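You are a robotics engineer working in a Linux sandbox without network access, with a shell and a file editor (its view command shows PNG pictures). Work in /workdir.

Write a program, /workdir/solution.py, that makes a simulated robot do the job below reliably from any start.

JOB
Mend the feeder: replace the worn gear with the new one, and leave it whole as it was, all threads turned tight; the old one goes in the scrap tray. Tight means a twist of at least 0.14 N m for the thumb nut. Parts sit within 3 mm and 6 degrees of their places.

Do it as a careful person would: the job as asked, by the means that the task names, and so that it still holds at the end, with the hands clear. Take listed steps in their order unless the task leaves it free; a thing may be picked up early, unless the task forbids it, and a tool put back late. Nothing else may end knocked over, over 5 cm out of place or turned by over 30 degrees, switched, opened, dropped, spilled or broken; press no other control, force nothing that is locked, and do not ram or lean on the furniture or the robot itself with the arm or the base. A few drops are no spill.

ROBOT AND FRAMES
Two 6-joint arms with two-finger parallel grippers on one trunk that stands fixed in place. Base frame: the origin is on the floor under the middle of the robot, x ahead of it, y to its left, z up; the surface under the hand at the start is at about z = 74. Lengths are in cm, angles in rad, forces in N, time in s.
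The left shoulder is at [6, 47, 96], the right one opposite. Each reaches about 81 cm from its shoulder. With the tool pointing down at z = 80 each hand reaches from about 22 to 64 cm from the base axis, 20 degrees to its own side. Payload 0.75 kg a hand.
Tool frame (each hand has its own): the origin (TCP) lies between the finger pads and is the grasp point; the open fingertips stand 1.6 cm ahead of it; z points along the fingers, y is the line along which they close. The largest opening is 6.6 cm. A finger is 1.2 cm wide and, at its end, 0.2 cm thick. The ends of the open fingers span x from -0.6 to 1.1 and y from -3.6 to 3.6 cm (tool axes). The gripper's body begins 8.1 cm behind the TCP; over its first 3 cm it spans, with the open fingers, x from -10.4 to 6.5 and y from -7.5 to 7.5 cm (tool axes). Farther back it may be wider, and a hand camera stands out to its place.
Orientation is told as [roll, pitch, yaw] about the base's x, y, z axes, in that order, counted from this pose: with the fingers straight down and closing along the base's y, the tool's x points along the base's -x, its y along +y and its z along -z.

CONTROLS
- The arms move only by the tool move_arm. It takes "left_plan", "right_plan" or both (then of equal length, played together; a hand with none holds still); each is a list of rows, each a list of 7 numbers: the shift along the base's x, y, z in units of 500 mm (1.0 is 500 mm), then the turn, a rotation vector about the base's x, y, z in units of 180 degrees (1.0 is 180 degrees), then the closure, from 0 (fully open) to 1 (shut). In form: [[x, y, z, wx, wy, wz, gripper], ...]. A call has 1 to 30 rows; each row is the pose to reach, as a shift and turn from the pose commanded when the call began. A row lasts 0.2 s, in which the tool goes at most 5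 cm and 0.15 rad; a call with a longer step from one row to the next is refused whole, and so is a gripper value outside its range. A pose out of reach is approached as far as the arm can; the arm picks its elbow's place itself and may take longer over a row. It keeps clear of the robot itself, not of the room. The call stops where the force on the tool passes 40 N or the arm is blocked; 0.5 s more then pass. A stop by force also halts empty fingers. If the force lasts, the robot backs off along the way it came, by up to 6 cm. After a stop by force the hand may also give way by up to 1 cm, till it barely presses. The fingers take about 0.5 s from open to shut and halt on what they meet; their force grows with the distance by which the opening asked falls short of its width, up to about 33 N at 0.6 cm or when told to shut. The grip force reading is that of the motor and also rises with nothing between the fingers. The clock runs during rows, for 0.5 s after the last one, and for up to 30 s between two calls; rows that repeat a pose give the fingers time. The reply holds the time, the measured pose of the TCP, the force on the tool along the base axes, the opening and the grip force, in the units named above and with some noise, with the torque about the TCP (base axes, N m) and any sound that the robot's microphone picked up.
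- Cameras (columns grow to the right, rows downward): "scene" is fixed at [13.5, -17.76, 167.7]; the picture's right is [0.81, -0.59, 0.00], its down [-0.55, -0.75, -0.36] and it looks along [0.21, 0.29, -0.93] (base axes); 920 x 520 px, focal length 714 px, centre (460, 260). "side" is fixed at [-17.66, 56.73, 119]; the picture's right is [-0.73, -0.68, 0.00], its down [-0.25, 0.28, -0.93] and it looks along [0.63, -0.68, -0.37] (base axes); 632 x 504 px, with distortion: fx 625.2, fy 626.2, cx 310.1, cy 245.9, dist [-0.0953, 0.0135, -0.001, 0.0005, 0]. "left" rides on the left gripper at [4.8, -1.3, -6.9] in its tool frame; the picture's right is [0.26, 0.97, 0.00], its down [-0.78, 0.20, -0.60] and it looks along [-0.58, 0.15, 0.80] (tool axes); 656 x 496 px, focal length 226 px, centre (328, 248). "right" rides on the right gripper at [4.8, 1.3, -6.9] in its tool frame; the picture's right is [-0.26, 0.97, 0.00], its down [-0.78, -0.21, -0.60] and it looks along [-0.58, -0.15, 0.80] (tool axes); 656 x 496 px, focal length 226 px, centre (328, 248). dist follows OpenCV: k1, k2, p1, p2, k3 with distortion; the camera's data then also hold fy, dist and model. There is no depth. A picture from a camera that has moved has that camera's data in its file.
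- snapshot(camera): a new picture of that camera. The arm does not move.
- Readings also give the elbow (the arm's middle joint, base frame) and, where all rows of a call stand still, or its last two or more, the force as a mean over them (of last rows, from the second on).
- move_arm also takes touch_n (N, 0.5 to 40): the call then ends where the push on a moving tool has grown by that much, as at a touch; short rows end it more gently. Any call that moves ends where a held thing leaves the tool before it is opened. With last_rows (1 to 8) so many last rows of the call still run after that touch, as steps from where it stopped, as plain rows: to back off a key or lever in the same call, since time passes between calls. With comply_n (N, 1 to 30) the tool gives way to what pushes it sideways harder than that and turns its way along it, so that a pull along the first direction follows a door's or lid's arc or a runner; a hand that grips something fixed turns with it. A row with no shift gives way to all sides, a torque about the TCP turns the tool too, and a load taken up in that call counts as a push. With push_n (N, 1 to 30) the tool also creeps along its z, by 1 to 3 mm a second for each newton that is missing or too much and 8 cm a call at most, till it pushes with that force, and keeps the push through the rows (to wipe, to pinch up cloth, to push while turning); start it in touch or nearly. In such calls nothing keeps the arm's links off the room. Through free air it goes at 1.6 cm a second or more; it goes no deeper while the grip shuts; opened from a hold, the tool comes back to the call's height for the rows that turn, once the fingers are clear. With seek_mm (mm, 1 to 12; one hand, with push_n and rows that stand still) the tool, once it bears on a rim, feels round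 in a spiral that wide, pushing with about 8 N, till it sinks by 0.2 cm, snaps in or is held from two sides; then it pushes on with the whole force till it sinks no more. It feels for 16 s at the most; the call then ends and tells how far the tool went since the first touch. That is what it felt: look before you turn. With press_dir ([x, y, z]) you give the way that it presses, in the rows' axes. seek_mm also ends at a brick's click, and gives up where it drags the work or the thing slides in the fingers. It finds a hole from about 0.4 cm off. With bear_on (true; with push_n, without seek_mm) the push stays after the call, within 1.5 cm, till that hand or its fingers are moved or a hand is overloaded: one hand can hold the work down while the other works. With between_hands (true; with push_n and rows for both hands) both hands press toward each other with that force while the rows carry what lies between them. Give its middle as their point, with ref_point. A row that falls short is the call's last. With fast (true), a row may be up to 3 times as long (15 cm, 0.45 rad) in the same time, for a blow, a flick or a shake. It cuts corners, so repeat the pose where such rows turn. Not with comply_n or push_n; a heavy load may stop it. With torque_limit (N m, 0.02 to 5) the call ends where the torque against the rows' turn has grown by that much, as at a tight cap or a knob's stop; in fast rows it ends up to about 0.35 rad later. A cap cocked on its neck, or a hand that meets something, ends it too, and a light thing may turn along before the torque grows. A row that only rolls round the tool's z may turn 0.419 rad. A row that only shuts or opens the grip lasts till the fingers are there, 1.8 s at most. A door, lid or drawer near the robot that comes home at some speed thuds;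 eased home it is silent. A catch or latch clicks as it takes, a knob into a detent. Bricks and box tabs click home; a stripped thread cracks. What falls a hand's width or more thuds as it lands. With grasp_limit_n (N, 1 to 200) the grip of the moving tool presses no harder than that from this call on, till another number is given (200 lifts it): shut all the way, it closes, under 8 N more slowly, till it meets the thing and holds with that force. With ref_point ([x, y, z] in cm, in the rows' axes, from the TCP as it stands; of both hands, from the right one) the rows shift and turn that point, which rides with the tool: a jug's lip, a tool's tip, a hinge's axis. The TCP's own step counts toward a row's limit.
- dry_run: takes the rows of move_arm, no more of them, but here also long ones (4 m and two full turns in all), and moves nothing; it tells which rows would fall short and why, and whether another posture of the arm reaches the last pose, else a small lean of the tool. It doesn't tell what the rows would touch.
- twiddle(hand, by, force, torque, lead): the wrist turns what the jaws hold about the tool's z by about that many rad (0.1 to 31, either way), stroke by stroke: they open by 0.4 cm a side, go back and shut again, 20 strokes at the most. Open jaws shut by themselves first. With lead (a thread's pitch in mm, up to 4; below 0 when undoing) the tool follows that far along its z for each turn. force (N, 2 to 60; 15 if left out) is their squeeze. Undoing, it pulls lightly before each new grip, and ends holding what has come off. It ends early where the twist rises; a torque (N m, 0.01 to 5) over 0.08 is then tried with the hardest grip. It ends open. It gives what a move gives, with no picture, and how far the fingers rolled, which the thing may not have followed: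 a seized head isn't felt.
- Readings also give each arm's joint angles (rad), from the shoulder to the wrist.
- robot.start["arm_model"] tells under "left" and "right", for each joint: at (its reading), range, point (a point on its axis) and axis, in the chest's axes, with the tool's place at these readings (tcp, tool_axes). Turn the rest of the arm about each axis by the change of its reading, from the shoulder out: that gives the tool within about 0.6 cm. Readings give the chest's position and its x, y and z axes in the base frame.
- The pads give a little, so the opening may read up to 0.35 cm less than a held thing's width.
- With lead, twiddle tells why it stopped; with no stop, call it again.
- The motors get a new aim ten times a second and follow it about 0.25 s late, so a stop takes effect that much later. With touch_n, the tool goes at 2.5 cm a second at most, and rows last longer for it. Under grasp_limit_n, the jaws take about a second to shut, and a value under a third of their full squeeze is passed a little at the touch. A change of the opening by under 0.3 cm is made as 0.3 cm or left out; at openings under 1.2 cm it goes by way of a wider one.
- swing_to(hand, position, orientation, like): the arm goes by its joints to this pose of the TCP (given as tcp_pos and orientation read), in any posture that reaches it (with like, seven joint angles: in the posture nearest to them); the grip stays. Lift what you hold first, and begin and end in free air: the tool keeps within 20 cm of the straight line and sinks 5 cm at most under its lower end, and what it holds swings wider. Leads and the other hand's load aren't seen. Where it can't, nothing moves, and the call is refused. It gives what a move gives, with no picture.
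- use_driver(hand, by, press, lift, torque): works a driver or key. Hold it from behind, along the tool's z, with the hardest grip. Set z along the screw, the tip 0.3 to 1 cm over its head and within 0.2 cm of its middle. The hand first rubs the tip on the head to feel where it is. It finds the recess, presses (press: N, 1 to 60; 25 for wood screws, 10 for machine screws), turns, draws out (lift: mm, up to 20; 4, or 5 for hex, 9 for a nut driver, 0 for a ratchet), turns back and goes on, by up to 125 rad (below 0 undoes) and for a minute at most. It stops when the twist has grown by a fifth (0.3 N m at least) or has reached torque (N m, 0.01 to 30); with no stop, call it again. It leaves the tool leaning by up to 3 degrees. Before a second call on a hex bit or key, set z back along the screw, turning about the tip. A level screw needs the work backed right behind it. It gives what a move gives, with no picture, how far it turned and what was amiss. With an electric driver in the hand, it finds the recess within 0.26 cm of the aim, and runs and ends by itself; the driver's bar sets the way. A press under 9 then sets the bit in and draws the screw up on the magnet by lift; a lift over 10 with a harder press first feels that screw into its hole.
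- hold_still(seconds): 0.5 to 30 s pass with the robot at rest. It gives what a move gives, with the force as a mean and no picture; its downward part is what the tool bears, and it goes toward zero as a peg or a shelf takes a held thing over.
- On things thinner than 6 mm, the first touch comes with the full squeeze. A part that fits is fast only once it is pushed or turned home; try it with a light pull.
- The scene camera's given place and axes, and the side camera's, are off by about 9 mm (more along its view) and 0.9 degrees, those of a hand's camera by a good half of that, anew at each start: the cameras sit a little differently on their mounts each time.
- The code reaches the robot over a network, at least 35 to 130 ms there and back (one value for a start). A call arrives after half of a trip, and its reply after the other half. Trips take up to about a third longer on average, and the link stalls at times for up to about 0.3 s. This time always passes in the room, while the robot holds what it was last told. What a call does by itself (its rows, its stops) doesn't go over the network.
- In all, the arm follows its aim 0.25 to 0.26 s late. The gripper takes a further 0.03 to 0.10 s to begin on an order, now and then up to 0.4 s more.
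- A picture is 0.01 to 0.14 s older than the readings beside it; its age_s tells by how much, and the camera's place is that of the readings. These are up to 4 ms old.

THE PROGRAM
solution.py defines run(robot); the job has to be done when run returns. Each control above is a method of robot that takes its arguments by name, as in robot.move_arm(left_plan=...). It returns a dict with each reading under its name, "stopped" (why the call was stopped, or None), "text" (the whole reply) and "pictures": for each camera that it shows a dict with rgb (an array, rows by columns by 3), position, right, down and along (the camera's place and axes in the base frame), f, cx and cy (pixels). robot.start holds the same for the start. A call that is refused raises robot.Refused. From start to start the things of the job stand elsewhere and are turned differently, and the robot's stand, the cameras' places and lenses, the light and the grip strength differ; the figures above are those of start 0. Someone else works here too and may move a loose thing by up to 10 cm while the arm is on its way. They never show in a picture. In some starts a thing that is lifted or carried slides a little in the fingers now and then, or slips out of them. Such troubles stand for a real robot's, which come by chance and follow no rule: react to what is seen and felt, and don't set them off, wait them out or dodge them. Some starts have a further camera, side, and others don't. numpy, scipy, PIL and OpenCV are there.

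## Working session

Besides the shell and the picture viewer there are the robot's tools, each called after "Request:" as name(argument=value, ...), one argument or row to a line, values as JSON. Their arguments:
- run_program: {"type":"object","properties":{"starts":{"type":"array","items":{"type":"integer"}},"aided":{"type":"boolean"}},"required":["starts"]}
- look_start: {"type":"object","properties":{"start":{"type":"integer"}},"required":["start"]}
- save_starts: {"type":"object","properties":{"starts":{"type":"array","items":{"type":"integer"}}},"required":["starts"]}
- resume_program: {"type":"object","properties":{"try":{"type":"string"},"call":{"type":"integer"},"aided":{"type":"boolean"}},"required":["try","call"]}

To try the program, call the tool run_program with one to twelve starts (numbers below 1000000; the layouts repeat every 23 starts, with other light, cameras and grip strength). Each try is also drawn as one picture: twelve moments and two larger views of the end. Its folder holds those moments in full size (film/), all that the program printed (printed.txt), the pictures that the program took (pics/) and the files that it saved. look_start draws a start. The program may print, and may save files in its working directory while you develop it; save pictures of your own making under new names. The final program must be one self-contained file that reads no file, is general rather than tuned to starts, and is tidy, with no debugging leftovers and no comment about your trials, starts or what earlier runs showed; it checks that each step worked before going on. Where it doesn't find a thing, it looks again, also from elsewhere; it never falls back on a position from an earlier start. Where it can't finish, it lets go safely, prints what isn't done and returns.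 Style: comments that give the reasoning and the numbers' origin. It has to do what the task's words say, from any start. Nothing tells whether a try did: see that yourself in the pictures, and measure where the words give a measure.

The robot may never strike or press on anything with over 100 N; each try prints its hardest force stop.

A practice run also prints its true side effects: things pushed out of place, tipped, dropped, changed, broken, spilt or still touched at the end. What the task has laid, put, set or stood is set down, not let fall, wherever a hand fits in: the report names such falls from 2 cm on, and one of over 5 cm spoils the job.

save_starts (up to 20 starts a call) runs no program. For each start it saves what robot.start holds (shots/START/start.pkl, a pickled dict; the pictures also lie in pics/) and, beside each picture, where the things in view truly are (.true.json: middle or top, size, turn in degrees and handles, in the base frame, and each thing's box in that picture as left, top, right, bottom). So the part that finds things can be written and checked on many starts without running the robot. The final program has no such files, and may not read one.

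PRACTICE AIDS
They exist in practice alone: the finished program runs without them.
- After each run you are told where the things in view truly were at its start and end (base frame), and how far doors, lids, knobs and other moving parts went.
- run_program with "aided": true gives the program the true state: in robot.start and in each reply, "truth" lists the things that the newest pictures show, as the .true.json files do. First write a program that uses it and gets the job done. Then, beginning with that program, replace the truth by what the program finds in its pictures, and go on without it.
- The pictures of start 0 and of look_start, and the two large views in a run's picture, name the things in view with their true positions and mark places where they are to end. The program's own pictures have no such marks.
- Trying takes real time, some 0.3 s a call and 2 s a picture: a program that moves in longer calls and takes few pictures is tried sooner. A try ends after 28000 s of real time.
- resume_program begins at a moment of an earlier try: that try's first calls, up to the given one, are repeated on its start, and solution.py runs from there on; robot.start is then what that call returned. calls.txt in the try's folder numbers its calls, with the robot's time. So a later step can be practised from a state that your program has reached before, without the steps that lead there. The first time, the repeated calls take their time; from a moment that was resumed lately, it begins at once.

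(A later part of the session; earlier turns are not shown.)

```bash
cd /workdir && ls -la . dev src && cat dev/build.sh && cat src/00_dbg.py && cat src/10_geometry.py && cat src/20_models.py
```

```text
.:
total 80
drwxr-xr-x 10 agent agent  4096 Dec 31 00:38 .
drwxr-xr-x 22 root  root   4096 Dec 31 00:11 ..
drwxr-xr-x  2 agent agent  4096 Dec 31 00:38 __pycache__
drwxr-xr-x  2 agent agent  4096 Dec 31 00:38 dev
drwxr-xr-x  2 agent agent  4096 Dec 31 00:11 pics
drwxr-xr-x 11 agent agent  4096 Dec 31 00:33 runs
drwxr-xr-x 25 agent agent  4096 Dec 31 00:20 shots
-rw-r--r--  1 agent agent 37486 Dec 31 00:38 solution.py
drwxr-xr-x  2 agent agent  4096 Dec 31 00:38 src
drwxr-xr-x  3 agent agent  4096 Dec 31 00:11 start0
drwxr-xr-x  2 agent agent  4096 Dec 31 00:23 v

dev:
total 96
drwxr-xr-x  2 agent agent 4096 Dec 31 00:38 .
drwxr-xr-x 10 agent agent 4096 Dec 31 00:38 ..
-rw-r--r--  1 agent agent 1956 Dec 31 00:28 ba.py
-rwxr-xr-x  1 agent agent  165 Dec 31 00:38 build.sh
-rw-r--r--  1 agent agent 1188 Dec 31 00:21 e1.py
-rw-r--r--  1 agent agent 1005 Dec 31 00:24 e2.py
-rw-r--r--  1 agent agent  496 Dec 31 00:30 e3.py
-rw-r--r--  1 agent agent 1632 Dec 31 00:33 e4.py
-rw-r--r--  1 agent agent 4333 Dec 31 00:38 e5.py
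-rw-r--r--  1 agent agent 1180 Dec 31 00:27 model0.py
-rw-r--r--  1 agent agent  820 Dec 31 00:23 mont.py
-rw-r--r--  1 agent agent  680 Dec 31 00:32 plot.py
-rw-r--r--  1 agent agent 1495 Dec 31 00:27 t1.py
-rw-r--r--  1 agent agent 1101 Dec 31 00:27 t2.py
-rw-r--r--  1 agent agent  646 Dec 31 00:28 t3.py
-rw-r--r--  1 agent agent 4316 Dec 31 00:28 t4.py
-rw-r--r--  1 agent agent 2412 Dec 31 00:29 t5.py
-rw-r--r--  1 agent agent 1184 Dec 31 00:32 t6.py
-rw-r--r--  1 agent agent 1666 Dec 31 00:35 t7.py
-rw-r--r--  1 agent agent 7008 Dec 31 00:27 vis0.py
-rw-r--r--  1 agent agent 2920 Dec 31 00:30 xlib.py

src:
total 48
drwxr-xr-x  2 agent agent  4096 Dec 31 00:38 .
drwxr-xr-x 10 agent agent  4096 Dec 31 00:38 ..
-rw-r--r--  1 agent agent   878 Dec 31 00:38 00_dbg.py
-rw-r--r--  1 agent agent  3844 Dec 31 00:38 10_geometry.py
-rw-r--r--  1 agent agent  3465 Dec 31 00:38 20_models.py
-rw-r--r--  1 agent agent 10925 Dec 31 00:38 30_vision.py
-rw-r--r--  1 agent agent 14041 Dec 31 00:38 40_hand.py
#!/bin/bash
cd /workdir; cat src/00_dbg.py src/10_geometry.py src/20_models.py src/30_vision.py src/40_hand.py "$@" > solution.py; python3 -m py_compile solution.py
import pickle as _pk, numpy as _np
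_np.set_printoptions(precision=2, suppress=True, linewidth=200)
def LOG(*a):
    print(' '.join(f'{x:.2f}' if isinstance(x, (float, _np.floating)) else str(x) for x in a))
_N = [0]
def KEEP(name, view, hand=None, **kw):
    _N[0] += 1
    d = dict(rgb=view.rgb.astype('u1'), f=view.f, centre=view.centre, cam=(view.pose.p, view.pose.R))
    if hand is not None:
        d.update(side=hand.side, tool=(hand.pose.p, hand.pose.R), width=hand.width, held=hand.held, q=hand.q, error=hand.error,
                 grip=None if hand.grip is None else (hand.grip.p, hand.grip.R), truth=hand.reply.get('truth'))
    for k, v in kw.items(): d[k] = (v.p, v.R) if hasattr(v, 'R') else v
    _pk.dump(d, open(f'k{_N[0]:03d}_{name}.pkl', 'wb'))
def TRUE(rep, name):
    for t in rep.get('truth', []):
        if t['name'] == name and 'centre' in t: return t
import cv2
import numpy as np
from scipy.spatial import ConvexHull
from scipy.spatial.transform import Rotation

DEG = np.pi / 180
UP = np.array([0.0, 0.0, 1.0])


# ---------------------------------------------------------------- geometry

def turn(vector):
    return Rotation.from_rotvec(np.array(vector, float)).as_matrix()


def length(vector):
    return float(np.linalg.norm(vector))


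def unit(vector):
    return np.asarray(vector, float) / max(length(vector), 1e-9)


def wrap(angle, period=2 * np.pi):
    return (angle + period / 2) % period - period / 2


def turn_onto(a, b):
    """The least rotation that takes direction a to direction b."""
    axis = np.cross(a, b)
    return turn(unit(axis) * np.arctan2(length(axis), np.dot(a, b)))


class Pose:
    """A rigid placement. A twist is (shift, rotation vector about the pose's own origin)."""

    def __init__(self, p=(0, 0, 0), R=np.eye(3)):
        self.p, self.R = np.array(p, float), np.array(R, float)

    def __matmul__(self, other):
        if isinstance(other, Pose):
            return Pose(self.R @ other.p + self.p, self.R @ other.R)
        return np.asarray(other, float) @ self.R.T + self.p

    def inv(self):
        return Pose(-self.R.T @ self.p, self.R.T)

    def plus(self, twist):
        return Pose(self.p + twist[:3], turn(twist[3:]) @ self.R)

    def minus(self, other):
        return np.r_[self.p - other.p, Rotation.from_matrix(self.R @ other.R.T).as_rotvec()]

    def shifted(self, shift):
        return Pose(self.p + shift, self.R)

    @property
    def yaw(self):
        return np.arctan2(-self.R[0, 1], self.R[1, 1])

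    @property
    def tilt(self):
        return np.arccos(np.clip(self.R[2, 2], -1, 1))


def upright(p, yaw=0.0):
    return Pose(p, turn(UP * yaw))


TOOL_DOWN = np.diag([-1.0, 1.0, -1.0])     # the pose from which orientations are counted


def pointing_down(p, yaw=0.0):
    return Pose(p, turn(UP * yaw) @ TOOL_DOWN)


class Solid:
    """A convex piece of one stuff. Only outlines of pieces that are `sharp` are fitted."""

    def __init__(self, stuff, points, sharp=True):
        self.stuff, self.points, self.sharp = stuff, np.array(points, float), sharp
        faces = ConvexHull(self.points).equations
        self.faces = faces[np.unique(faces.round(4), axis=0, return_index=True)[1]]

    def entry(self, origin, rays):
        """How far along each ray the piece is met; inf where it is missed."""
        slope = rays @ self.faces[:, :3].T
        slope[slope == 0] = 1e-12
        t = -(self.faces[:, :3] @ origin + self.faces[:, 3]) / slope
        near = np.where(slope < 0, t, -np.inf).max(1)
        far = np.where(slope > 0, t, np.inf).min(1)
        return np.where((near < far) & (near > 0), near, np.inf)


class Ring:
    """A level circle that shows within an outline: the rim of a hole or of a top face."""

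    def __init__(self, radius, z, y=0.0):
        self.centre, self.radius = np.array([0.0, y, z]), radius


def box(x, y, z, chamfer=0.0):
    """Corners of a box; x, y, z are ranges, or half sizes where they are single numbers."""
    spans = [(-s, s) if np.isscalar(s) else s for s in (x, y, z)]
    points = []
    for ends in np.ndindex(2, 2, 2):
        corner = np.array([span[end] for span, end in zip(spans, ends)], float)
        inward = chamfer * (1 - 2 * np.array(ends))
        points += [corner + inward * (1 - axis) for axis in np.eye(3)] if chamfer else [corner]
    return points


def lathe(profile, x=0.0, y=0.0, sides=24):
    """Corners of a round piece with a profile of (radius, z); the facets straddle the circle."""
    a = np.arange(sides) * 2 * np.pi / sides
    grow = 1 + (np.pi / sides) ** 2 / 3
    return np.concatenate([np.c_[x + grow * r * np.cos(a), y + grow * r * np.sin(a), np.full(sides, z)]
                           for r, z in profile])


# ---------------------------------------------------------------- the things

BENCH = 74.0
SEAT_GEAR, SEAT_COVER, SEAT_NUT, SEAT_WHEEL = 5.0, 7.2, 8.0, 8.4
POST = 3.3
D = dict(px=2.285, py=4.185, pz0=4.4, pz1=4.99, pc=0.125, bx=3.2, bz=2.1, bc=0.27, tx=1.17, ty=5.41, tz=0.41,
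         mx=2.0, qr=0.56, lx=-4.49, ly0=2.06, ly1=2.64, lz0=5.15, lz1=5.5,
         sr=0.25, sz=9.5, dr=0.22, dz=9.0, ir=0.22, iz=7.9,
         wr=1.5, wz=1.62, wc=0.28, wf=1.56, wfz=1.0, nr=1.05, nz0=0.4, nz=1.4, nb=0.6, nh=0.3,
         gr=1.0, gz=0.9, hr=0.8, hz=2.0, gh=0.3, ch=0.28, cx=1.7, cy=4.2, cz=0.8)


def models(D):
    return dict(
        frame=[Solid('blue', box(D['bx'], D['bx'], (0, D['bz']), D['bc'])),
               Solid('blue', box(D['tx'], D['ty'], (0, D['tz']))),
               Solid('motor', box(D['mx'], D['mx'], (D['bz'], 4.4), 0.2), sharp=False),
               Solid('red', box(D['px'], D['py'], (D['pz0'], D['pz1']), D['pc'])),
               Solid('red', lathe([(D['qr'], 5), (D['qr'], 7.19)], y=POST, sides=16)),
               Solid('red', lathe([(D['qr'], 5), (D['qr'], 7.19)], y=-POST, sides=16)),
               Solid('dark', box((D['lx'], 1.5), (D['ly0'], D['ly1']), (D['lz0'], D['lz1']))),
               Solid('idler', lathe([(0.65, 5.2), (0.65, 6.3)], y=1.9, sides=12), sharp=False),
               Solid('tube', box((1.2, 3.6), (0.7, 1.5), (5.0, 5.9)), sharp=False),
               Solid('steel', lathe([(D['sr'], 5), (D['sr'], D['sz'] - .3), (0.1, D['sz'])], sides=12), sharp=False),
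               Solid('steel', lathe([(D['dr'], 7.2), (D['dr'], D['dz'] - .2), (0.1, D['dz'])], y=-POST, sides=12), sharp=False),
               Solid('steel', lathe([(D['ir'], 7.2), (D['ir'], D['iz'] - .2), (0.1, D['iz'])], y=POST, sides=12), sharp=False)],
        cover=[Solid('yellow', box(D['cx'], D['cy'], (0, D['cz']))),
               Ring(D['ch'], D['cz']), Ring(D['ch'], D['cz'], POST), Ring(D['ch'], D['cz'], -POST)],
        wheel=[Solid('white', lathe([(D['wf'], 0), (D['wf'], D['wfz']), (D['wr'], D['wz'] - D['wc']), (D['wr'] - D['wc'], D['wz'])]))],
        nut=[Solid('metal', lathe([(D['nb'], 0), (D['nb'], D['nz0'])]), sharp=False),
             Solid('metal', lathe([(D['nr'], D['nz0']), (D['nr'], D['nz'])])), Ring(D['nh'], D['nz'])],
        new=[Solid('brass', lathe([(D['gr'], 0), (D['gr'], D['gz'])])),
             Solid('brass', lathe([(D['hr'], D['gz']), (D['hr'], D['hz'])])), Ring(D['gh'], D['hz'])],
        worn=[Solid('dark', lathe([(D['gr'], 0), (D['gr'], D['gz'])])),
              Solid('dark', lathe([(D['hr'], D['gz']), (D['hr'], D['hz'])]))])


MODEL = models(D)
SEATS = dict(worn=(0, 0, SEAT_GEAR), new=(0, 0, SEAT_GEAR), cover=(0, 0, SEAT_COVER),
             nut=(0, -POST, SEAT_NUT), wheel=(0, 0, SEAT_WHEEL))
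TIP = 1.6       # the fingertips stand this far ahead of the TCP


def fingers(opening):
    """Both fingers in the tool frame: the wedge at each tip, and the bulge behind it."""
    h, pieces = opening / 2, []
    for side in (1, -1):
        tip = [(x, h + y, TIP) for x in (-0.164, 0.825) for y in (0.002, 0.169)]
        back = [(-1.068, h + 0.245, -1), (1.52, h + 0.169, -1), (1.349, h + 1.303, -1), (-1.068, h + 1.303, -1)]
        rest = back + [(x, h + y, -5) for x in (-2.5, 2.4) for y in (0.3, 3.6)] + [(1.8, h + 3.0, -2.6)]
        pieces += [Solid('finger', np.array(tip + back) * [1, side, 1]),
                   Solid('finger', np.array(rest) * [1, side, 1], sharp=False)]
    return pieces
```

```bash
cd /workdir && cat src/30_vision.py
```

```text
# ---------------------------------------------------------------- pictures

def ramp(value, zero, one):
    return np.clip((value - zero) / (one - zero), 0, 1)


class View:
    """A picture, and where its camera is believed to be (axes: right, down, along)."""

    def __init__(self, picture):
        self.rgb = np.asarray(picture['rgb'], np.float32)
        self.f, self.centre = picture['f'], np.array([picture['cx'], picture['cy']]) - 0.5
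        axes = np.array([picture['right'], picture['down'], picture['along']], float).T
        self.pose = Pose(picture['position'], Rotation.from_matrix(axes).as_matrix())
        self.size = np.array(self.rgb.shape[1::-1])
        self.maps = {}

    def project(self, points):
        q = self.pose.inv() @ points
        return self.centre + self.f * q[..., :2] / np.maximum(q[..., 2:], 0.5)

    def rays(self, pixels):
        xy = (np.asarray(pixels) - self.centre) / self.f
        return np.concatenate([xy, np.ones_like(xy[..., :1])], -1) @ self.pose.R.T

    def on_level(self, pixels, z):
        rays = self.rays(pixels)
        return self.pose.p + rays * (z - self.pose.p[2]) / np.minimum(rays[..., 2:], -1e-3)

    def inside(self, pixels, margin=5):
        return ((pixels > margin) & (pixels < self.size - 1 - margin)).all(-1)

    def likeness(self, stuff):
        """How much each pixel looks like this stuff, from 0 to 1; None for stuff without a colour."""
        if not self.maps:
            r, g, b = np.moveaxis(cv2.GaussianBlur(self.rgb, (0, 0), 0.8), -1, 0)
            total = r + g + b + 20
            self.maps = dict(
                yellow=ramp((g - b) / total, 0.03, 0.10) * ramp(g / (r + 1), 0.55, 0.68),
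                red=ramp((r - g) / total, 0.08, 0.20) * ramp(g / (r + 1), 0.66, 0.52),
                blue=ramp((b - r) / total, 0.17, 0.28),
                brass=ramp((r - b) / total, 0.05, 0.14) * ramp(g / (r + 1), 0.45, 0.58),
                dark=ramp(np.maximum(np.maximum(r, g), b), 85, 50))
            self.maps['finger'] = self.maps['dark']
        return self.maps.get(stuff)


class Outline:
    """The points of a body's outline that a view shows, with their normals in the picture.

    The outline of a convex piece is the hull of its projected corners. A point counts where
    the piece is the nearest thing just inside the line and other stuff lies just outside it.
    `others` are (model, pose) of whatever may hide the body or stand behind it.
    """

    def __init__(self, view, model, pose, others=(), step=3.0):
        solids = [piece for piece in model if isinstance(piece, Solid)]
        scene = [(piece, pose) for piece in solids]
        scene += [(piece, at) for other, at in others for piece in other if isinstance(piece, Solid)]
        stuffs = np.array([piece.stuff for piece, _ in scene] + ['air'])
        found = [self.of_solid(view, piece, pose, step, k) for k, piece in enumerate(solids) if piece.sharp]
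        found += [self.of_ring(view, piece, pose, step) for piece in model if isinstance(piece, Ring)]
        owner, points, normals, self.source = (np.concatenate(column) for column in zip(*found))
        pixels = view.project(pose @ points)
        rays = view.rays(np.concatenate([pixels + s * normals for s in (-1.6, -0.3, 0.3, 1.6)]))
        depth = np.array([piece.entry(at.inv() @ view.pose.p, rays @ at.R) for piece, at in scene])
        nearest = depth.min(0).reshape(4, -1)
        first = np.where(np.isfinite(nearest), depth.argmin(0).reshape(4, -1), -1)
        edge = ((first[0] == owner) & (first[1] == owner) & (stuffs[first[2]] == stuffs[first[3]])
                & (stuffs[first[2]] != stuffs[owner]) & (stuffs[first[2]] != 'finger'))
        own_depth = (view.pose.inv() @ (pose @ points))[:, 2]
        ring = (owner < 0) & (first[1] < len(solids)) & (nearest.min(0) > own_depth - 0.25)
        keep = np.where(owner < 0, ring, edge) & view.inside(pixels)
        self.points, self.pixels, self.normals = points[keep], pixels[keep], normals[keep]
        self.stuff, self.source = np.where(owner < 0, 'ring', stuffs[owner])[keep], self.source[keep]

    @staticmethod
    def of_solid(view, solid, pose, step, index):
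        corners = view.project(pose @ solid.points)
        a = cv2.convexHull(corners.astype(np.float32), returnPoints=False)[:, 0]
        b = np.roll(a, -1)
        sides = corners[b] - corners[a]
        lengths = np.linalg.norm(sides, axis=1) + 1e-9
        ends = np.r_[0, np.cumsum(lengths)]
        along = np.arange(step / 2, ends[-1], max(step, ends[-1] / 400))
        k = np.searchsorted(ends, along, side='right') - 1
        share = ((along - ends[k]) / lengths[k])[:, None]
        normals = sides[k][:, ::-1] * [1, -1] / lengths[k, None]
        normals *= np.sign(((corners[a[k]] - corners.mean(0)) * normals).sum(1))[:, None]
        points = solid.points[a[k]] * (1 - share) + solid.points[b[k]] * share
        return np.full(len(k), index), points, normals, np.c_[np.full(len(k), index), a[k], b[k], share]

    @staticmethod
    def of_ring(view, ring, pose, step):
        scale = view.f / length(pose @ ring.centre - view.pose.p)
        angles = np.linspace(0, 2 * np.pi, max(10, int(2 * np.pi * ring.radius * scale / step)), endpoint=False)
        outward = np.c_[np.cos(angles), np.sin(angles), 0 * angles]
        points = ring.centre + ring.radius * outward
        pixels = view.project(pose @ points)
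        tangents = np.roll(pixels, -1, 0) - np.roll(pixels, 1, 0)
        normals = tangents[:, ::-1] * [1, -1] / (np.linalg.norm(tangents, axis=1, keepdims=True) + 1e-9)
        normals *= np.sign(((pixels - pixels.mean(0)) * normals).sum(1))[:, None]
        return np.full(len(angles), -1), points, normals, np.c_[np.full(len(angles), -1), np.full(len(angles), ring.tag if hasattr(ring, 'tag') else 0), angles, angles]

    def edges(self, view, reach):
        """The colour step nearest to each point along its normal: offset (px), and whether there is one."""
        s = np.arange(-reach - 1.5, reach + 1.51, 0.5)
        profile = 0
        for aside in (-1, 0, 1):
            at = self.pixels + aside * self.normals[:, ::-1] * [1, -1]
            at = (at[:, None] + s[:, None] * self.normals[:, None]).astype(np.float32)
            profile = profile + cv2.remap(view.rgb, at[..., 0], at[..., 1], cv2.INTER_CUBIC,
                                          borderMode=cv2.BORDER_REPLICATE) / 3
        step, s = np.linalg.norm(profile[:, 3:] - profile[:, :-3], axis=2), s[:-3] + 0.75
        peak = (step[:, 1:-1] >= step[:, :-2]) & (step[:, 1:-1] > step[:, 2:]) & (step[:, 1:-1] > 12)
        merit = peak * np.minimum(step[:, 1:-1], 60) * np.exp(-0.5 * (s[1:-1] / reach) ** 2)
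        i, j = np.arange(len(step)), merit.argmax(1) + 1
        before, here, after = step[i, j - 1], step[i, j], step[i, j + 1]
        return s[j] + 0.25 * (before - after) / np.minimum(before - 2 * here + after, -1e-3), peak.any(1)

    def match(self, view, reach):
        """How well the outline fits at each shift of up to `reach` px: colour steps across it,
        and the stuff's own colour inside but not outside."""
        pad = reach + 4
        if view.maps.get('pad') != pad:
            smooth = cv2.GaussianBlur(view.rgb, (0, 0), 1.0)
            view.likeness('dark')
            view.maps['pad'] = pad
            view.maps['slopes'] = [np.pad(np.gradient(smooth, axis=k), ((pad, pad), (pad, pad), (0, 0))) for k in (1, 0)]
        dx, dy = view.maps['slopes']
        colours = {stuff: np.pad(view.likeness(stuff), pad) for stuff in set(self.stuff)
                   if view.likeness(stuff) is not None}

        def around(image, pixel):
            u, v = np.round(pixel).astype(int) + pad
            return image[v - reach:v + reach + 1, u - reach:u + reach + 1]

        score = np.zeros((2 * reach + 1,) * 2)
        for pixel, normal, stuff in zip(self.pixels, self.normals, self.stuff):
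            across = around(dx, pixel) * normal[0] + around(dy, pixel) * normal[1]
            step = np.minimum(np.sqrt((across ** 2).sum(-1)) / 14, 1)
            if stuff in colours:
                step = 0.4 * step + 0.6 * (around(colours[stuff], pixel - 2.2 * normal)
                                           - around(colours[stuff], pixel + 2.2 * normal))
            score += step
        return score / max(len(self.pixels), 12)


def search(view, model, poses, others, reach):
    """The best of these poses when each may slide across the view by `reach` px, and its score."""
    best = (-1.0, poses[0])
    for pose in poses:
        score = Outline(view, model, pose, others, step=5.0).match(view, reach)
        v, u = np.unravel_index(score.argmax(), score.shape)
        if score[v, u] > best[0]:
            middle = pose @ np.mean([s.points.mean(0) for s in model if isinstance(s, Solid)], axis=0)
            ray = view.rays(view.project(middle) + [u - reach, v - reach])
            swing = Pose(R=turn_onto(middle - view.pose.p, ray))
            best = (score[v, u], Pose(view.pose.p) @ swing @ Pose(-view.pose.p) @ pose)
    return best[1], best[0]


class Fit:
    """A body's pose, drawn onto the edges in a view by robust least squares.

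    `expected` and `spread` (a twist's standard deviations, or their covariance) hold what the
    picture leaves open. `share` is the part of the outline that found an edge within a pixel,
    `weight` what the picture tells about the twist (an inverse covariance).
    """

    def __init__(self, view, model, start, expected, spread, others=(), reaches=(4, 3, 2, 1.5)):
        spread = np.asarray(spread, float)
        prior = np.linalg.inv(spread if spread.ndim == 2 else np.diag(spread ** 2))
        self.pose, self.share, self.count, self.weight = start, 0.0, 0, np.zeros((6, 6))
        for reach in reaches:
            outline = Outline(view, model, self.pose, others)
            if len(outline.points) < 8:
                self.share = 0.0
                return
            offsets, there = outline.edges(view, reach)
            edges = outline.pixels + offsets[:, None] * outline.normals

            def misses(pose):
                return ((view.project(pose @ outline.points) - edges) * outline.normals).sum(1)

            for _ in range(4):
                miss = misses(self.pose)
                slope = np.array([misses(self.pose.plus(e)) - miss for e in 1e-4 * np.eye(6)]).T / 1e-4
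                # Neighbouring points err alike, so each counts as good to one pixel only.
                weights = there / (1 + (miss / (0.4 * reach)) ** 2)
                self.weight = slope.T @ (weights[:, None] * slope)
                pull = slope.T @ (weights * miss) + prior @ self.pose.minus(expected)
                self.pose = self.pose.plus(-np.linalg.solve(self.weight + prior, pull))
            good = there & (np.abs(misses(self.pose)) < 1.0)
            self.share, self.count = good.mean(), int(good.sum())
```

```bash
cd /workdir && cat src/40_hand.py && cat dev/e5.py
```

```text
# ---------------------------------------------------------------- a hand

class Trouble(Exception):
    """A step that can't be done."""


# Command minus reading, per joint (rad): its mean under the arm's own weight, and the friction's
# dead band to either side of that. Measured by stepping the arm to and fro in free air.
SAG = np.array([0.0, -0.020, -0.010, 0.0, 0.0, 0.0])
PLAY = np.array([0.004, 0.0135, 0.008, 0.002, 0.003, 0.007])
STRAIGHT = 0.17     # least bend of the elbow; a straighter arm can't correct its reach
OPENING = 6.7       # opening per unit of closure, with the pads just touching at closure 0.99


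class Hand:
    """An arm with its gripper and camera, steered by where the tool truly is.

    The readings are off by joint zero errors, and the camera by its mount. Those are estimated
    (a Kalman filter) from every picture that shows the feeder or the fingers. The state is:
    6 joint offsets, the mount's twist in the tool frame, and a shift of the arm's base.
    """

    def __init__(self, robot, side):
        self.robot, self.side, self.sign = robot, side, 1 if side == 'left' else -1
        model, chest = robot.start['arm_model'][side], np.array(robot.start['chest position'])
        self.joints = [j for j, axis in enumerate(model['axis']) if any(axis)]
        self.zero = np.array(model['at'])[self.joints]
        self.limits = np.array(model['range'])[self.joints] + [0.06, -0.06]
        self.limits[2, 0] = STRAIGHT
        self.axes = [unit(model['axis'][j]) for j in self.joints]
        self.pivots = [chest + model['point'][j] for j in self.joints]
        self.home = Pose(chest + model['tcp'], Rotation.from_matrix(np.array(model['tool_axes']).T).as_matrix())
        self.shoulder = self.pivots[1]
        axes = np.array([[0.2562, 0.9666, 0], [-0.7755, 0.2055, -0.597], [-0.577, 0.153, 0.8023]])
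        axes[[0, 1, 2], [0, 1, 1]] *= self.sign
        self.given_mount = Pose([4.8, -1.3 * self.sign, -6.9], Rotation.from_matrix(axes.T).as_matrix())
        self.error = np.zeros(15)
        self.doubt = np.diag(np.r_[np.array([2.5, 1, 1, 3, 3, 3]) * DEG, [0.45] * 3, [0.4 * DEG] * 3, 1.5, 1.5, 0.4] ** 2)
        self.closure, self.held, self.grip = 0.0, None, None
        self.q = np.array(robot.start[side + '_joint angles'])[self.joints]
        self.take(robot.start)
        self.command = self.q + SAG / 2
        # A picture's data give the read pose too, but for a fixed offset.
        seen = View(robot.start['pictures'][side]).pose @ self.given_mount.inv()
        self.picture_offset = self.chain(self.q)[0].minus(seen)

    # ---- kinematics

    def chain(self, q):
        """The tool's pose at these joint angles, and its twist per joint."""
        pose, axes, pivots = Pose(), [], []
        for axis, pivot, angle in zip(self.axes, self.pivots, q - self.zero):
            axes.append(pose.R @ axis)
            pivots.append(pose @ pivot)
            R = turn(axis * angle)
            pose = pose @ Pose(pivot - R @ pivot, R)
        pose = pose @ self.home
        return pose, np.r_[np.cross(axes, pose.p - np.array(pivots)).T, np.transpose(axes)]

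    def solve(self, pose, q, limits=None):
        """Joint angles for a pose. At a joint's limit the place goes first and the tool leans."""
        scale = np.array([1, 1, 1, 1.5, 1.5, 1.5])
        low, high = (-np.inf, np.inf) if limits is None else limits.T
        for _ in range(40):
            at, jacobian = self.chain(q)
            miss, jacobian = scale * pose.minus(at), scale[:, None] * jacobian
            free = np.ones(6, bool)
            for _ in range(2):
                J = jacobian * free
                step = np.linalg.solve(J.T @ J + 1e-3 * np.eye(6), J.T @ miss)
                free &= ~(((q <= low) & (step < 0)) | ((q >= high) & (step > 0)))
            last, q = q, np.clip(q + step * min(1, 0.3 / (np.abs(step).max() + 1e-9)), low, high)
            if np.abs(q - last).max() < 2e-5:
                break
        return q

    def true_pose(self, q, error=None):
        error = self.error if error is None else error
        return self.chain(q + error[:6])[0].shifted(error[12:])

    def angles_for(self, pose, q=None):
        """The readings at which the tool truly has this pose."""
        q = (self.q if q is None else q) + self.error[:6]
        return self.solve(pose.shifted(-self.error[12:]), q, self.limits + self.error[:6, None]) - self.error[:6]

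    def camera(self, error=None):
        error = self.error if error is None else error
        return self.true_pose(self.q, error) @ self.given_mount.plus(error[6:12])

    @property
    def pose(self):
        return self.true_pose(self.q)

    @property
    def mount(self):
        return self.given_mount.plus(self.error[6:12])

    # ---- readings and their errors

    def take(self, reply):
        """Note a reply. The joint readings are coarse; the TCP's reading gives finer angles."""
        def read(name):
            return reply[f'{self.side}_{name}']
        R = Rotation.from_euler('xyz', read('orientation')).as_matrix() @ TOOL_DOWN
        self.moved_to(self.refined(Pose(read('tcp_pos'), R), np.array(read('joint angles'))[self.joints]))
        self.width, self.squeeze = read('width'), read('grip_force')
        self.force = np.array(reply.get(self.side + '_mean force', read('wrist_force')))
        self.torque, self.reply = np.array(read('wrist_torque')), reply
        return reply

    def refined(self, pose, q):
        at, jacobian = self.chain(q)
        J = jacobian / np.r_[[0.01] * 3, [0.001] * 3][:, None]
        miss = pose.minus(at) / np.r_[[0.01] * 3, [0.001] * 3]
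        return q + np.linalg.solve(J.T @ J + np.eye(6) / 0.004 ** 2, J.T @ miss)

    def moved_to(self, q):
        """The links bend differently in another posture, so old pictures count for less there."""
        way = length(self.chain(q)[0].p - self.chain(self.q)[0].p) + 3 * abs(q[5] - self.q[5])
        drift = np.r_[np.array([0.01, 0.015, 0.015, 0.03, 0.03, 0.02]) * DEG, np.zeros(6), [0.004] * 3]
        self.doubt = self.doubt + np.diag(drift ** 2) * way
        self.q = q

    def sensitivity(self, measure):
        now = measure(self.error)
        return np.array([measure(self.error + e).minus(now) for e in 1e-4 * np.eye(15)]).T / 1e-4

    def learn(self, measure, fit, floor):
        """Correct the errors so that measure(errors), a pose, comes to what a fit has found."""
        H = self.sensitivity(measure)
        noise = np.linalg.inv(fit.weight + 1e-6 * np.eye(6)) + np.diag(np.square(floor))
        gain = self.doubt @ H.T @ np.linalg.inv(H @ self.doubt @ H.T + noise)
        self.error = self.error + gain @ fit.pose.minus(measure(self.error))
        self.doubt = (np.eye(15) - gain @ H) @ self.doubt
        self.doubt = (self.doubt + self.doubt.T) / 2

    def look(self):
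        view = View(self.robot.snapshot(camera=self.side)['pictures'][self.side])
        self.moved_to(self.refined((view.pose @ self.given_mount.inv()).plus(self.picture_offset), self.q))
        view.pose = self.camera()
        return view

    def in_the_way(self):
        """What rides with the hand and hides things from its camera."""
        riders = [(fingers(self.width), self.pose)]
        return riders + ([(MODEL[self.held], self.pose @ self.grip)] if self.held else [])

    def see_fingers(self, view):
        """Find the camera's mount from where the fingers show."""
        model, tool, camera = fingers(self.width), self.pose, view.pose
        starts = [tool.shifted(camera.R[:, 2] * d) for d in (-0.8, -0.4, 0, 0.4, 0.8)]
        start, score = search(view, model, starts, (), 36)
        start = Pose(start @ [0, 0, TIP] - tool.R[:, 2] * TIP, tool.R)
        fit = Fit(view, model, start, tool, [0.5] * 3 + [0.4 * DEG] * 3, reaches=(6, 4, 3, 2, 1.5))
        LOG('fingers', self.side, score, fit.share, fit.count, fit.pose.minus(tool))  #dbg
        if fit.share < 0.7:
            return False
        self.learn(lambda e: camera @ self.given_mount.plus(e[6:12]).inv(), fit, [0.02] * 3 + [0.2 * DEG] * 3)
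        view.pose = self.camera()
        return True

    def see_fixed(self, view, model, place, others=()):
        """Correct the errors from a body whose place is known."""
        camera, others = view.pose, list(others) + self.in_the_way()

        def shown(error):
            return camera @ self.camera(error).inv() @ place

        H = self.sensitivity(shown)
        spread = 4 * H @ self.doubt @ H.T + np.diag(np.square([0.1] * 3 + [0.5 * DEG] * 3))
        scale = view.f / length(place.p - camera.p)
        reach = int(np.clip(scale * np.sqrt(np.trace(spread[:3, :3])), 6, 60))
        starts = [place]
        if reach > 15:
            middle = Pose(place.p + 5 * UP)
            starts = [middle @ Pose(unit(middle.p - camera.p) * d, turn(UP * a * DEG)) @ middle.inv() @ place
                      for a in (-7, -3.5, 0, 3.5, 7) for d in (-1, 0, 1)]
        start, score = search(view, model, starts, others, reach)
        fit = Fit(view, model, start, place, spread, others, (6, 5, 4, 3, 2, 1.5) if reach > 15 else (3, 2, 1.5))
        LOG('fixed', self.side, reach, score, fit.share, fit.count, (fit.pose @ [0, 0, 8] - place @ [0, 0, 8]), fit.pose.minus(place)[3:] / DEG)  #dbg
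        if fit.share < 0.6 or fit.count < 50:
            return False
        self.learn(shown, fit, [0.01] * 3 + [0.1 * DEG] * 3)
        view.pose = self.camera()
        return True

    # ---- motion

    def send(self, poses, **options):
        """Play commanded poses as rows, with more rows put between them where a step is too long."""
        waypoints = [self.chain(self.command)[0]]
        for pose in poses:
            last = waypoints[-1]
            twist = pose.minus(last)
            n = max(1, int(np.ceil(max(length(twist[:3]) / 4.5, length(twist[3:]) / 0.14))))
            waypoints += [last.plus(twist * (i + 1) / n) for i in range(n)]
        for i in range(0, len(waypoints) - 1, 30):
            origin, part = waypoints[i], waypoints[i + 1:i + 31]
            rows = [np.r_[pose.minus(origin) / np.repeat([50, np.pi], 3), self.closure].tolist() for pose in part]
            self.take(self.robot.move_arm(**{self.side + '_plan': rows}, **options))
            if self.reply['stopped']:
                LOG('STOPPED', self.reply['stopped'], self.reply['text'][:200])  #dbg
                self.command = self.q + SAG
                return False
            self.command = self.solve(part[-1], self.q + SAG)
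        return True

    def drive(self, goal, rows=1, joints=slice(None)):
        """Take joints to these readings. A joint that turns round is first led through its dead band."""
        before, way = self.q, np.zeros(6)
        way[joints] = (goal - self.q)[joints]
        slack = np.clip(np.abs(way) / (0.3 * PLAY), 0, 1) * (SAG + np.sign(way) * PLAY * 0.9 - (self.command - self.q))
        steps = [self.command + slack + way * (i + 1) / rows for i in range(rows)]
        done = self.send([self.chain(q)[0] for q in steps])
        # A joint that has moved stands at the edge of its dead band: that anchors the command.
        moved = np.abs(self.q - before) > np.maximum(PLAY, 0.004)
        self.command += 0.3 * moved * (self.q + SAG + np.sign(self.q - before) * PLAY - self.command)
        return done

    def travel(self, *poses, pace=3.0):
        """Go through free air along straight lines, to within a few millimetres."""
        q, last, steps = self.q, self.pose, []
        for pose in poses:
            twist = pose.minus(last)
            roll = wrap(pose.yaw) - wrap(last.yaw)
            if abs(roll) > np.pi / 2:       # never round the back, where the wrist's stop is
                twist[3:] = Rotation.from_matrix(pose.R @ (turn(UP * roll) @ last.R).T).as_rotvec()
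            else:
                roll = 0.0
            n = max(2, int(np.ceil(max(length(twist[:3]) / pace, (length(twist[3:]) + abs(roll)) / 0.13))))
            for share in np.arange(1, n + 1) / n:
                before, q = q, self.angles_for(last.plus(np.r_[0, 0, 0, UP * roll * share]).plus(twist * share), q)
                steps.append(q + SAG + np.clip((q - before) / 0.003, -1, 1) * PLAY * 0.8)
            last = pose
        if not self.send([self.chain(q)[0] for q in steps + steps[-1:]]):
            raise Trouble(f'the {self.side} arm was stopped on its way: {self.reply["stopped"]}')
        lead = self.command - self.q - SAG
        self.command -= 0.5 * (lead - np.clip(lead, -PLAY, PLAY))

    def trim(self, pose, point=(0, 0, TIP), within=0.04, tries=6):
        """Bring a point of the tool onto the line of approach by the two wrist joints alone.

        They have far less friction than the big joints, and a millimetre costs 0.3 degrees of lean.
        """
        for attempt in range(tries + 1):
            now = self.pose
            miss = (pose @ point - now @ point) @ pose.R[:, :2]
            if length(miss) < within or attempt == tries:
                return length(miss)
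            jacobian = self.chain(self.q + self.error[:6])[1]
            lever = (jacobian[:3] + np.cross(jacobian[3:].T, now.R @ point).T)[:, 3:5]
            goal = self.q.copy()
            goal[3:5] += np.clip(np.linalg.solve(pose.R[:, :2].T @ lever, miss), -0.04, 0.04)
            self.drive(goal, joints=slice(3, 5))

    def place(self, pose, point=(0, 0, TIP), within=0.04):
        """Settle on a pose that is near: all joints first, then the wrist."""
        for _ in range(4):
            goal = self.angles_for(pose)
            miss = self.true_pose(goal).minus(self.pose)
            if length(miss[:2]) < 0.15 and abs(miss[2]) < 0.12 and length(miss[3:]) < 0.7 * DEG:
                break
            self.drive(goal, rows=max(1, int(length(miss[:3]) / 0.5)))
        return self.trim(pose, point, within)

    def set_opening(self, width, **options):
        self.closure = float(np.clip(0.99 - width / OPENING, 0, 1))
        self.send([self.chain(self.command)[0]] * 2, **options)

NAMES=dict(wheel='feed wheel',nut='thumb nut',cover='feeder cover',worn='worn gear',new='new gear')
def run(robot):
    c=np.array(TRUE(robot.start,'feed wheel')['centre']); F=upright([c[0],c[1],BENCH])
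    side='left' if c[1]>2 else 'right'
    H=Hand(robot,side); O=Hand(robot,'right' if side=='left' else 'left')
    O.travel(pointing_down([28,O.sign*45,100])); H.take(O.reply)
    on=['worn','cover','nut','wheel']
    def model():
        M=list(MODEL['frame'])
        for n in on:
            M+=[Solid(s.stuff,s.points+SEATS[n],s.sharp and n=='cover') for s in MODEL[n] if isinstance(s,Solid)]
        return M
    def see(tag,part=None):
        v=H.look(); H.see_fixed(v,model(),F); KEEP(tag,v,H,on=list(on),F=F)
        return v
    def st(tag):
        LOG(tag,'t',H.reply['time_s'],'p',H.pose.p-F.p,'lean',H.pose.R[:2,2]/DEG,'F',H.force,'T',H.torque,'w',H.width,H.squeeze,[l for l in H.reply['text'].split('\n') if not l.startswith(('left','right','chest','time'))])
    def tr(n):
        t=TRUE(robot.snapshot(camera=side),NAMES[n]); LOG('   true',n,t and (np.array(t['centre'])-F.p,t['yaw'],t['tilt']))
    H.travel(pointing_down(F@[-6,0,18])); v=H.look(); H.see_fingers(v); H.see_fixed(v,model(),F)
    H.set_opening(3.0); v=H.look(); H.see_fingers(v); H.set_opening(5)
    H.travel(pointing_down(F@[-4,0,13])); see('c1')
    Y=-np.pi/2
    H.travel(pointing_down(F@[0,0,15],Y)); see('c2')
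    def down(p,yaw,step=0.35):
        z=H.pose.p[2]
        while z>p[2]+1e-3:
            z=max(z-step,p[2]); T=pointing_down([p[0],p[1],z],yaw)
            H.drive(H.angles_for(T)); st('  dn')
            if H.force[2]>8: break
    def up(dz,step=0.35):
        T=H.pose; z=0
        while z<dz-1e-3:
            z=min(z+step,dz); H.drive(H.angles_for(T.shifted(UP*z))); st('  up')
    def park(n,xy,tipz):
        p=F@[xy[0],xy[1],tipz+TIP]
        H.travel(pointing_down([*H.pose.p[:2],BENCH+14],Y),pointing_down([*p[:2],BENCH+14],Y),pointing_down(p+1.2*UP,Y)); see(n+'_over')
        H.place(pointing_down(p+UP,Y)); down(p-0.2*UP,Y); tr(n)
        H.set_opening(H.width+1.2); H.held=None; see(n+'_set'); tr(n)
        H.travel(pointing_down(p+3*UP,Y)); see(n+'_3'); H.travel(pointing_down(p+7*UP,Y)); see(n+'_7'); H.travel(pointing_down([*p[:2],BENCH+15],Y))
    def grab(n,tipz,opening):
        p=F@(np.array(SEATS[n])+UP*(tipz+TIP)); H.set_opening(opening)
        H.travel(pointing_down([*p[:2],BENCH+14],Y),pointing_down(p+2.2*UP,Y)); see(n+'_a')
        LOG('place',H.place(pointing_down(p+1.6*UP,Y))); see(n+'_b'); down(p,Y); LOG('trim',H.trim(pointing_down(p,Y))); see(n+'_c')
    def took(n):
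        H.held=n; H.grip=H.pose.inv()@F@Pose(SEATS[n]); on.remove(n)
    sx=H.sign
    spots=SPOTS
    grab('wheel',0.15,4.4); H.set_opening(-1); st('shut'); took('wheel'); see('wheel_d')
    T=H.pose
    for i in range(14):
        H.send([H.chain(H.command+np.array([0,-0.005,0,0,0,0]))[0]]); st('  pull')
        if H.pose.p[2]-T.p[2]>0.3: break
    tr('wheel'); up(2.0); tr('wheel'); see('wheel_e'); park('wheel',spots[0],0.15)
    grab('nut',0.3,3.2)
    for k in range(4):
        H.take(robot.twiddle(hand=side,by=-12,force=20,lead=-1.0)); st('twiddle'); tr('nut')
        if H.width<2.4: break
    H.command=H.q+SAG; H.closure=1.0
    t=TRUE(robot.snapshot(camera=side),NAMES['nut'])
    took('nut'); H.grip=H.pose.inv()@Pose(np.array(t['centre'])-0.7*UP); see('nut_d'); up(1.5); tr('nut'); see('nut_e')
    yaw=H.pose.yaw; tipz=(H.pose@[0,0,TIP]-(H.pose@H.grip).p)[2]; park('nut',spots[1],tipz)
    grab('cover',0.12,4.8); H.set_opening(-1); st('shut'); took('cover'); see('cover_d'); up(3.0); tr('cover'); see('cover_e'); park('cover',spots[2],0.12)
    H.travel(pointing_down(F@[-5,0,13])); see('open0')
    grab('worn',1.05,3.0); H.set_opening(-1); st('shut'); took('worn'); see('worn_d'); up(5.2); tr('worn'); see('worn_e'); park('worn',spots[3],1.05)
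    H.set_opening(6.6)
    for i,(p,yaw,pitch) in enumerate([((0,0,14),-90,0),((0,0,13),-45,0),((-3,0,13),0,0),((-6,0,9),0,-20),((-5,5,10),-45,-15),((-5,-5,10),45,-15),((0,0,13),90,0)]):
        H.travel(pointing_down(F@[p[0],p[1],14],yaw*DEG)); H.travel(Pose(F@p,turn(UP*yaw*DEG)@turn([0,pitch*DEG,0])@TOOL_DOWN)); see(f'bare{i}')
    H.travel(pointing_down([28,H.sign*45,100])); robot.snapshot(camera='scene')
SPOTS=[(-10,-3),(-9,3),(0,12),(-15,-1)]
```

Request:
run_program(
  starts=[6],
  aided=true,
)

```text
start 6: the program crashed; ended at 316 s after 165 calls; force stops 0; side effects: none; picture: runs/007_start6/film.png
truly, at the start (base frame, cm): new gear middle [31.1, 19.7, 75.4], turned -78.0 degrees; feeder cover middle [46.0, 10.0, 81.6], turned -90.0 degrees; thumb nut middle [46.0, 6.7, 82.7], turned -90.0 degrees; feed wheel middle [46.0, 10.0, 83.2], turned -90.0 degrees; worn gear middle [46.0, 10.0, 80.0], turned -90.0 degrees; scrap tray top [44.4, -4.7, 74.4], turned -63.0 degrees; scrap tray middle [44.4, -4.7, 75.1], turned -63.0 degrees; spares dish middle [31.1, 19.7, 74.6], turned -78.0 degrees; blue fuse middle [42.5, 40.2, 75.8], turned -90.0 degrees; terminal block middle [48.0, 40.2, 75.8], turned -90.0 degrees; red fuse middle [42.5, 45.8, 75.8], turned -90.0 degrees; module stand middle [48.0, 43.0, 74.7], turned -90.0 degrees; terminal block middle [48.0, 45.8, 75.8], turned -90.0 degrees; memory card middle [53.5, 43.0, 76.2], turned -90.0 degrees; feeder leaflet middle [71.9, 10.8, 87.3], turned -89.0 degrees
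truly, at the end (base frame, cm): new gear middle [31.1, 19.7, 75.4], turned -78.0 degrees; feeder cover middle [45.9, 10.0, 81.6], turned -90.0 degrees; thumb nut middle [46.0, 6.7, 82.7], turned 126.0 degrees; feed wheel middle [36.1, 6.9, 74.8], turned -90.0 degrees; worn gear middle [46.0, 10.0, 80.0], turned -90.0 degrees; scrap tray top [44.4, -4.7, 74.4], turned -63.0 degrees; spares dish middle [31.1, 19.7, 74.6], turned -78.0 degrees; scrap tray middle [44.4, -4.7, 75.1], turned -63.0 degrees; feeder leaflet middle [71.9, 10.8, 87.3], turned -89.0 degrees; blue fuse middle [42.5, 40.2, 75.8], turned -90.0 degrees; terminal block middle [48.0, 40.2, 75.8], turned -90.0 degrees; module stand middle [48.0, 43.0, 74.7], turned -90.0 degrees; memory card middle [53.5, 43.0, 76.2], turned -90.0 degrees; red fuse middle [42.5, 45.8, 75.8], turned -90.0 degrees; terminal block middle [48.0, 45.8, 75.8], turned -90.0 degrees
lean [-0.12 -0.15] F [  0.   -1.  -15.6] T [ 0.01 -0.23 -0.04] w 3.32 32.60 []
  up t 308.80 p [-0.04  0.03  8.81] lean [-0.14 -0.14] F [ -0.7   0.4 -18.1] T [-0.07 -0.29 -0.07] w 3.32 32.80 []
  up t 309.60 p [-0.07  0.02  8.89] lean [-0.25 -0.03] F [  0.6  -0.6 -20.5] T [-0.09 -0.32 -0.01] w 3.32 33.10 []
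  up t 310.40 p [-0.07  0.02  8.89] lean [-0.25 -0.03] F [  4.3  -3.6 -23.9] T [-0.16 -0.39 -0.12] w 3.32 32.60 []
  up t 311.20 p [-0.08  0.02  8.9 ] lean [-0.25 -0.02] F [  3.7  -3.2 -27.2] T [-0.24 -0.38 -0.11] w 3.32 32.80 []
  up t 312.00 p [-0.08  0.03  8.9 ] lean [-0.25  0.03] F [  7.5  -7.1 -30.4] T [-0.35 -0.39 -0.17] w 3.32 32.90 []
  up t 312.80 p [-0.09  0.03  8.92] lean [-0.31  0.09] F [  6.4  -5.4 -33.6] T [-0.44 -0.28 -0.12] w 3.32 32.50 []
  up t 313.60 p [-0.08  0.05  9.04] lean [-0.41  0.21] F [  8.4  -8.3 -31.9] T [-0.4  -0.27 -0.09] w 3.35 33.40 []
   true cover (array([-0.1,  0. ,  7.7]), -90.0, 2)
fixed left 6 0.94 0.95 159 [-0.05 -0.04 -0.01] [ 0.33 -0.3  -0.33]
STOPPED stopped in row 4 (left hand): the held thing left the tool; the commanded pose is now the measured one time_s: 315.5
left_tcp_pos: [45.64, 13.91, 88.48]
left_orientation: [-0.066, 0.045, -1.634]
left_wrist_force: [-8.8, 7.5, -0.1]
left_wrist_torque: [-0.03, -0.05, -0.06]
left_width: 0.0
left_grip_force
Traceback (most recent call last):
  File "solution.py", line 720, in run
    grab('cover',0.12,4.8); H.set_opening(-1); st('shut'); took('cover'); see('cover_d'); up(3.0); tr('cover'); see('cover_e'); park('cover',spots[2],0.12)
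                                                                                                                                ~~~~^^^^^^^^^^^^^^^^^^^^^^^
  File "solution.py", line 694, in park
    H.travel(pointing_down([*H.pose.p[:2],BENCH+14],Y),pointing_down([*p[:2],BENCH+14],Y),pointing_down(p+1.2*UP,Y)); see(n+'_over')
    ~~~~~~~~^^^^^^^^^^^^^^^^^^^^^^^^^^^^^^^^^^^^^^^^^^^^^^^^^^^^^^^^^^^^^^^^^^^^^^^^^^^^^^^^^^^^^^^^^^^^^^^^^^^^^^^^
  File "solution.py", line 624, in travel
    raise Trouble(f'the {self.side} arm was stopped on its way: {self.reply["stopped"]}')
<run_path>.Trouble: the left arm was stopped on its way: stopped in row 4 (left hand): the held thing left the tool; the commanded pose is now the measured one
```

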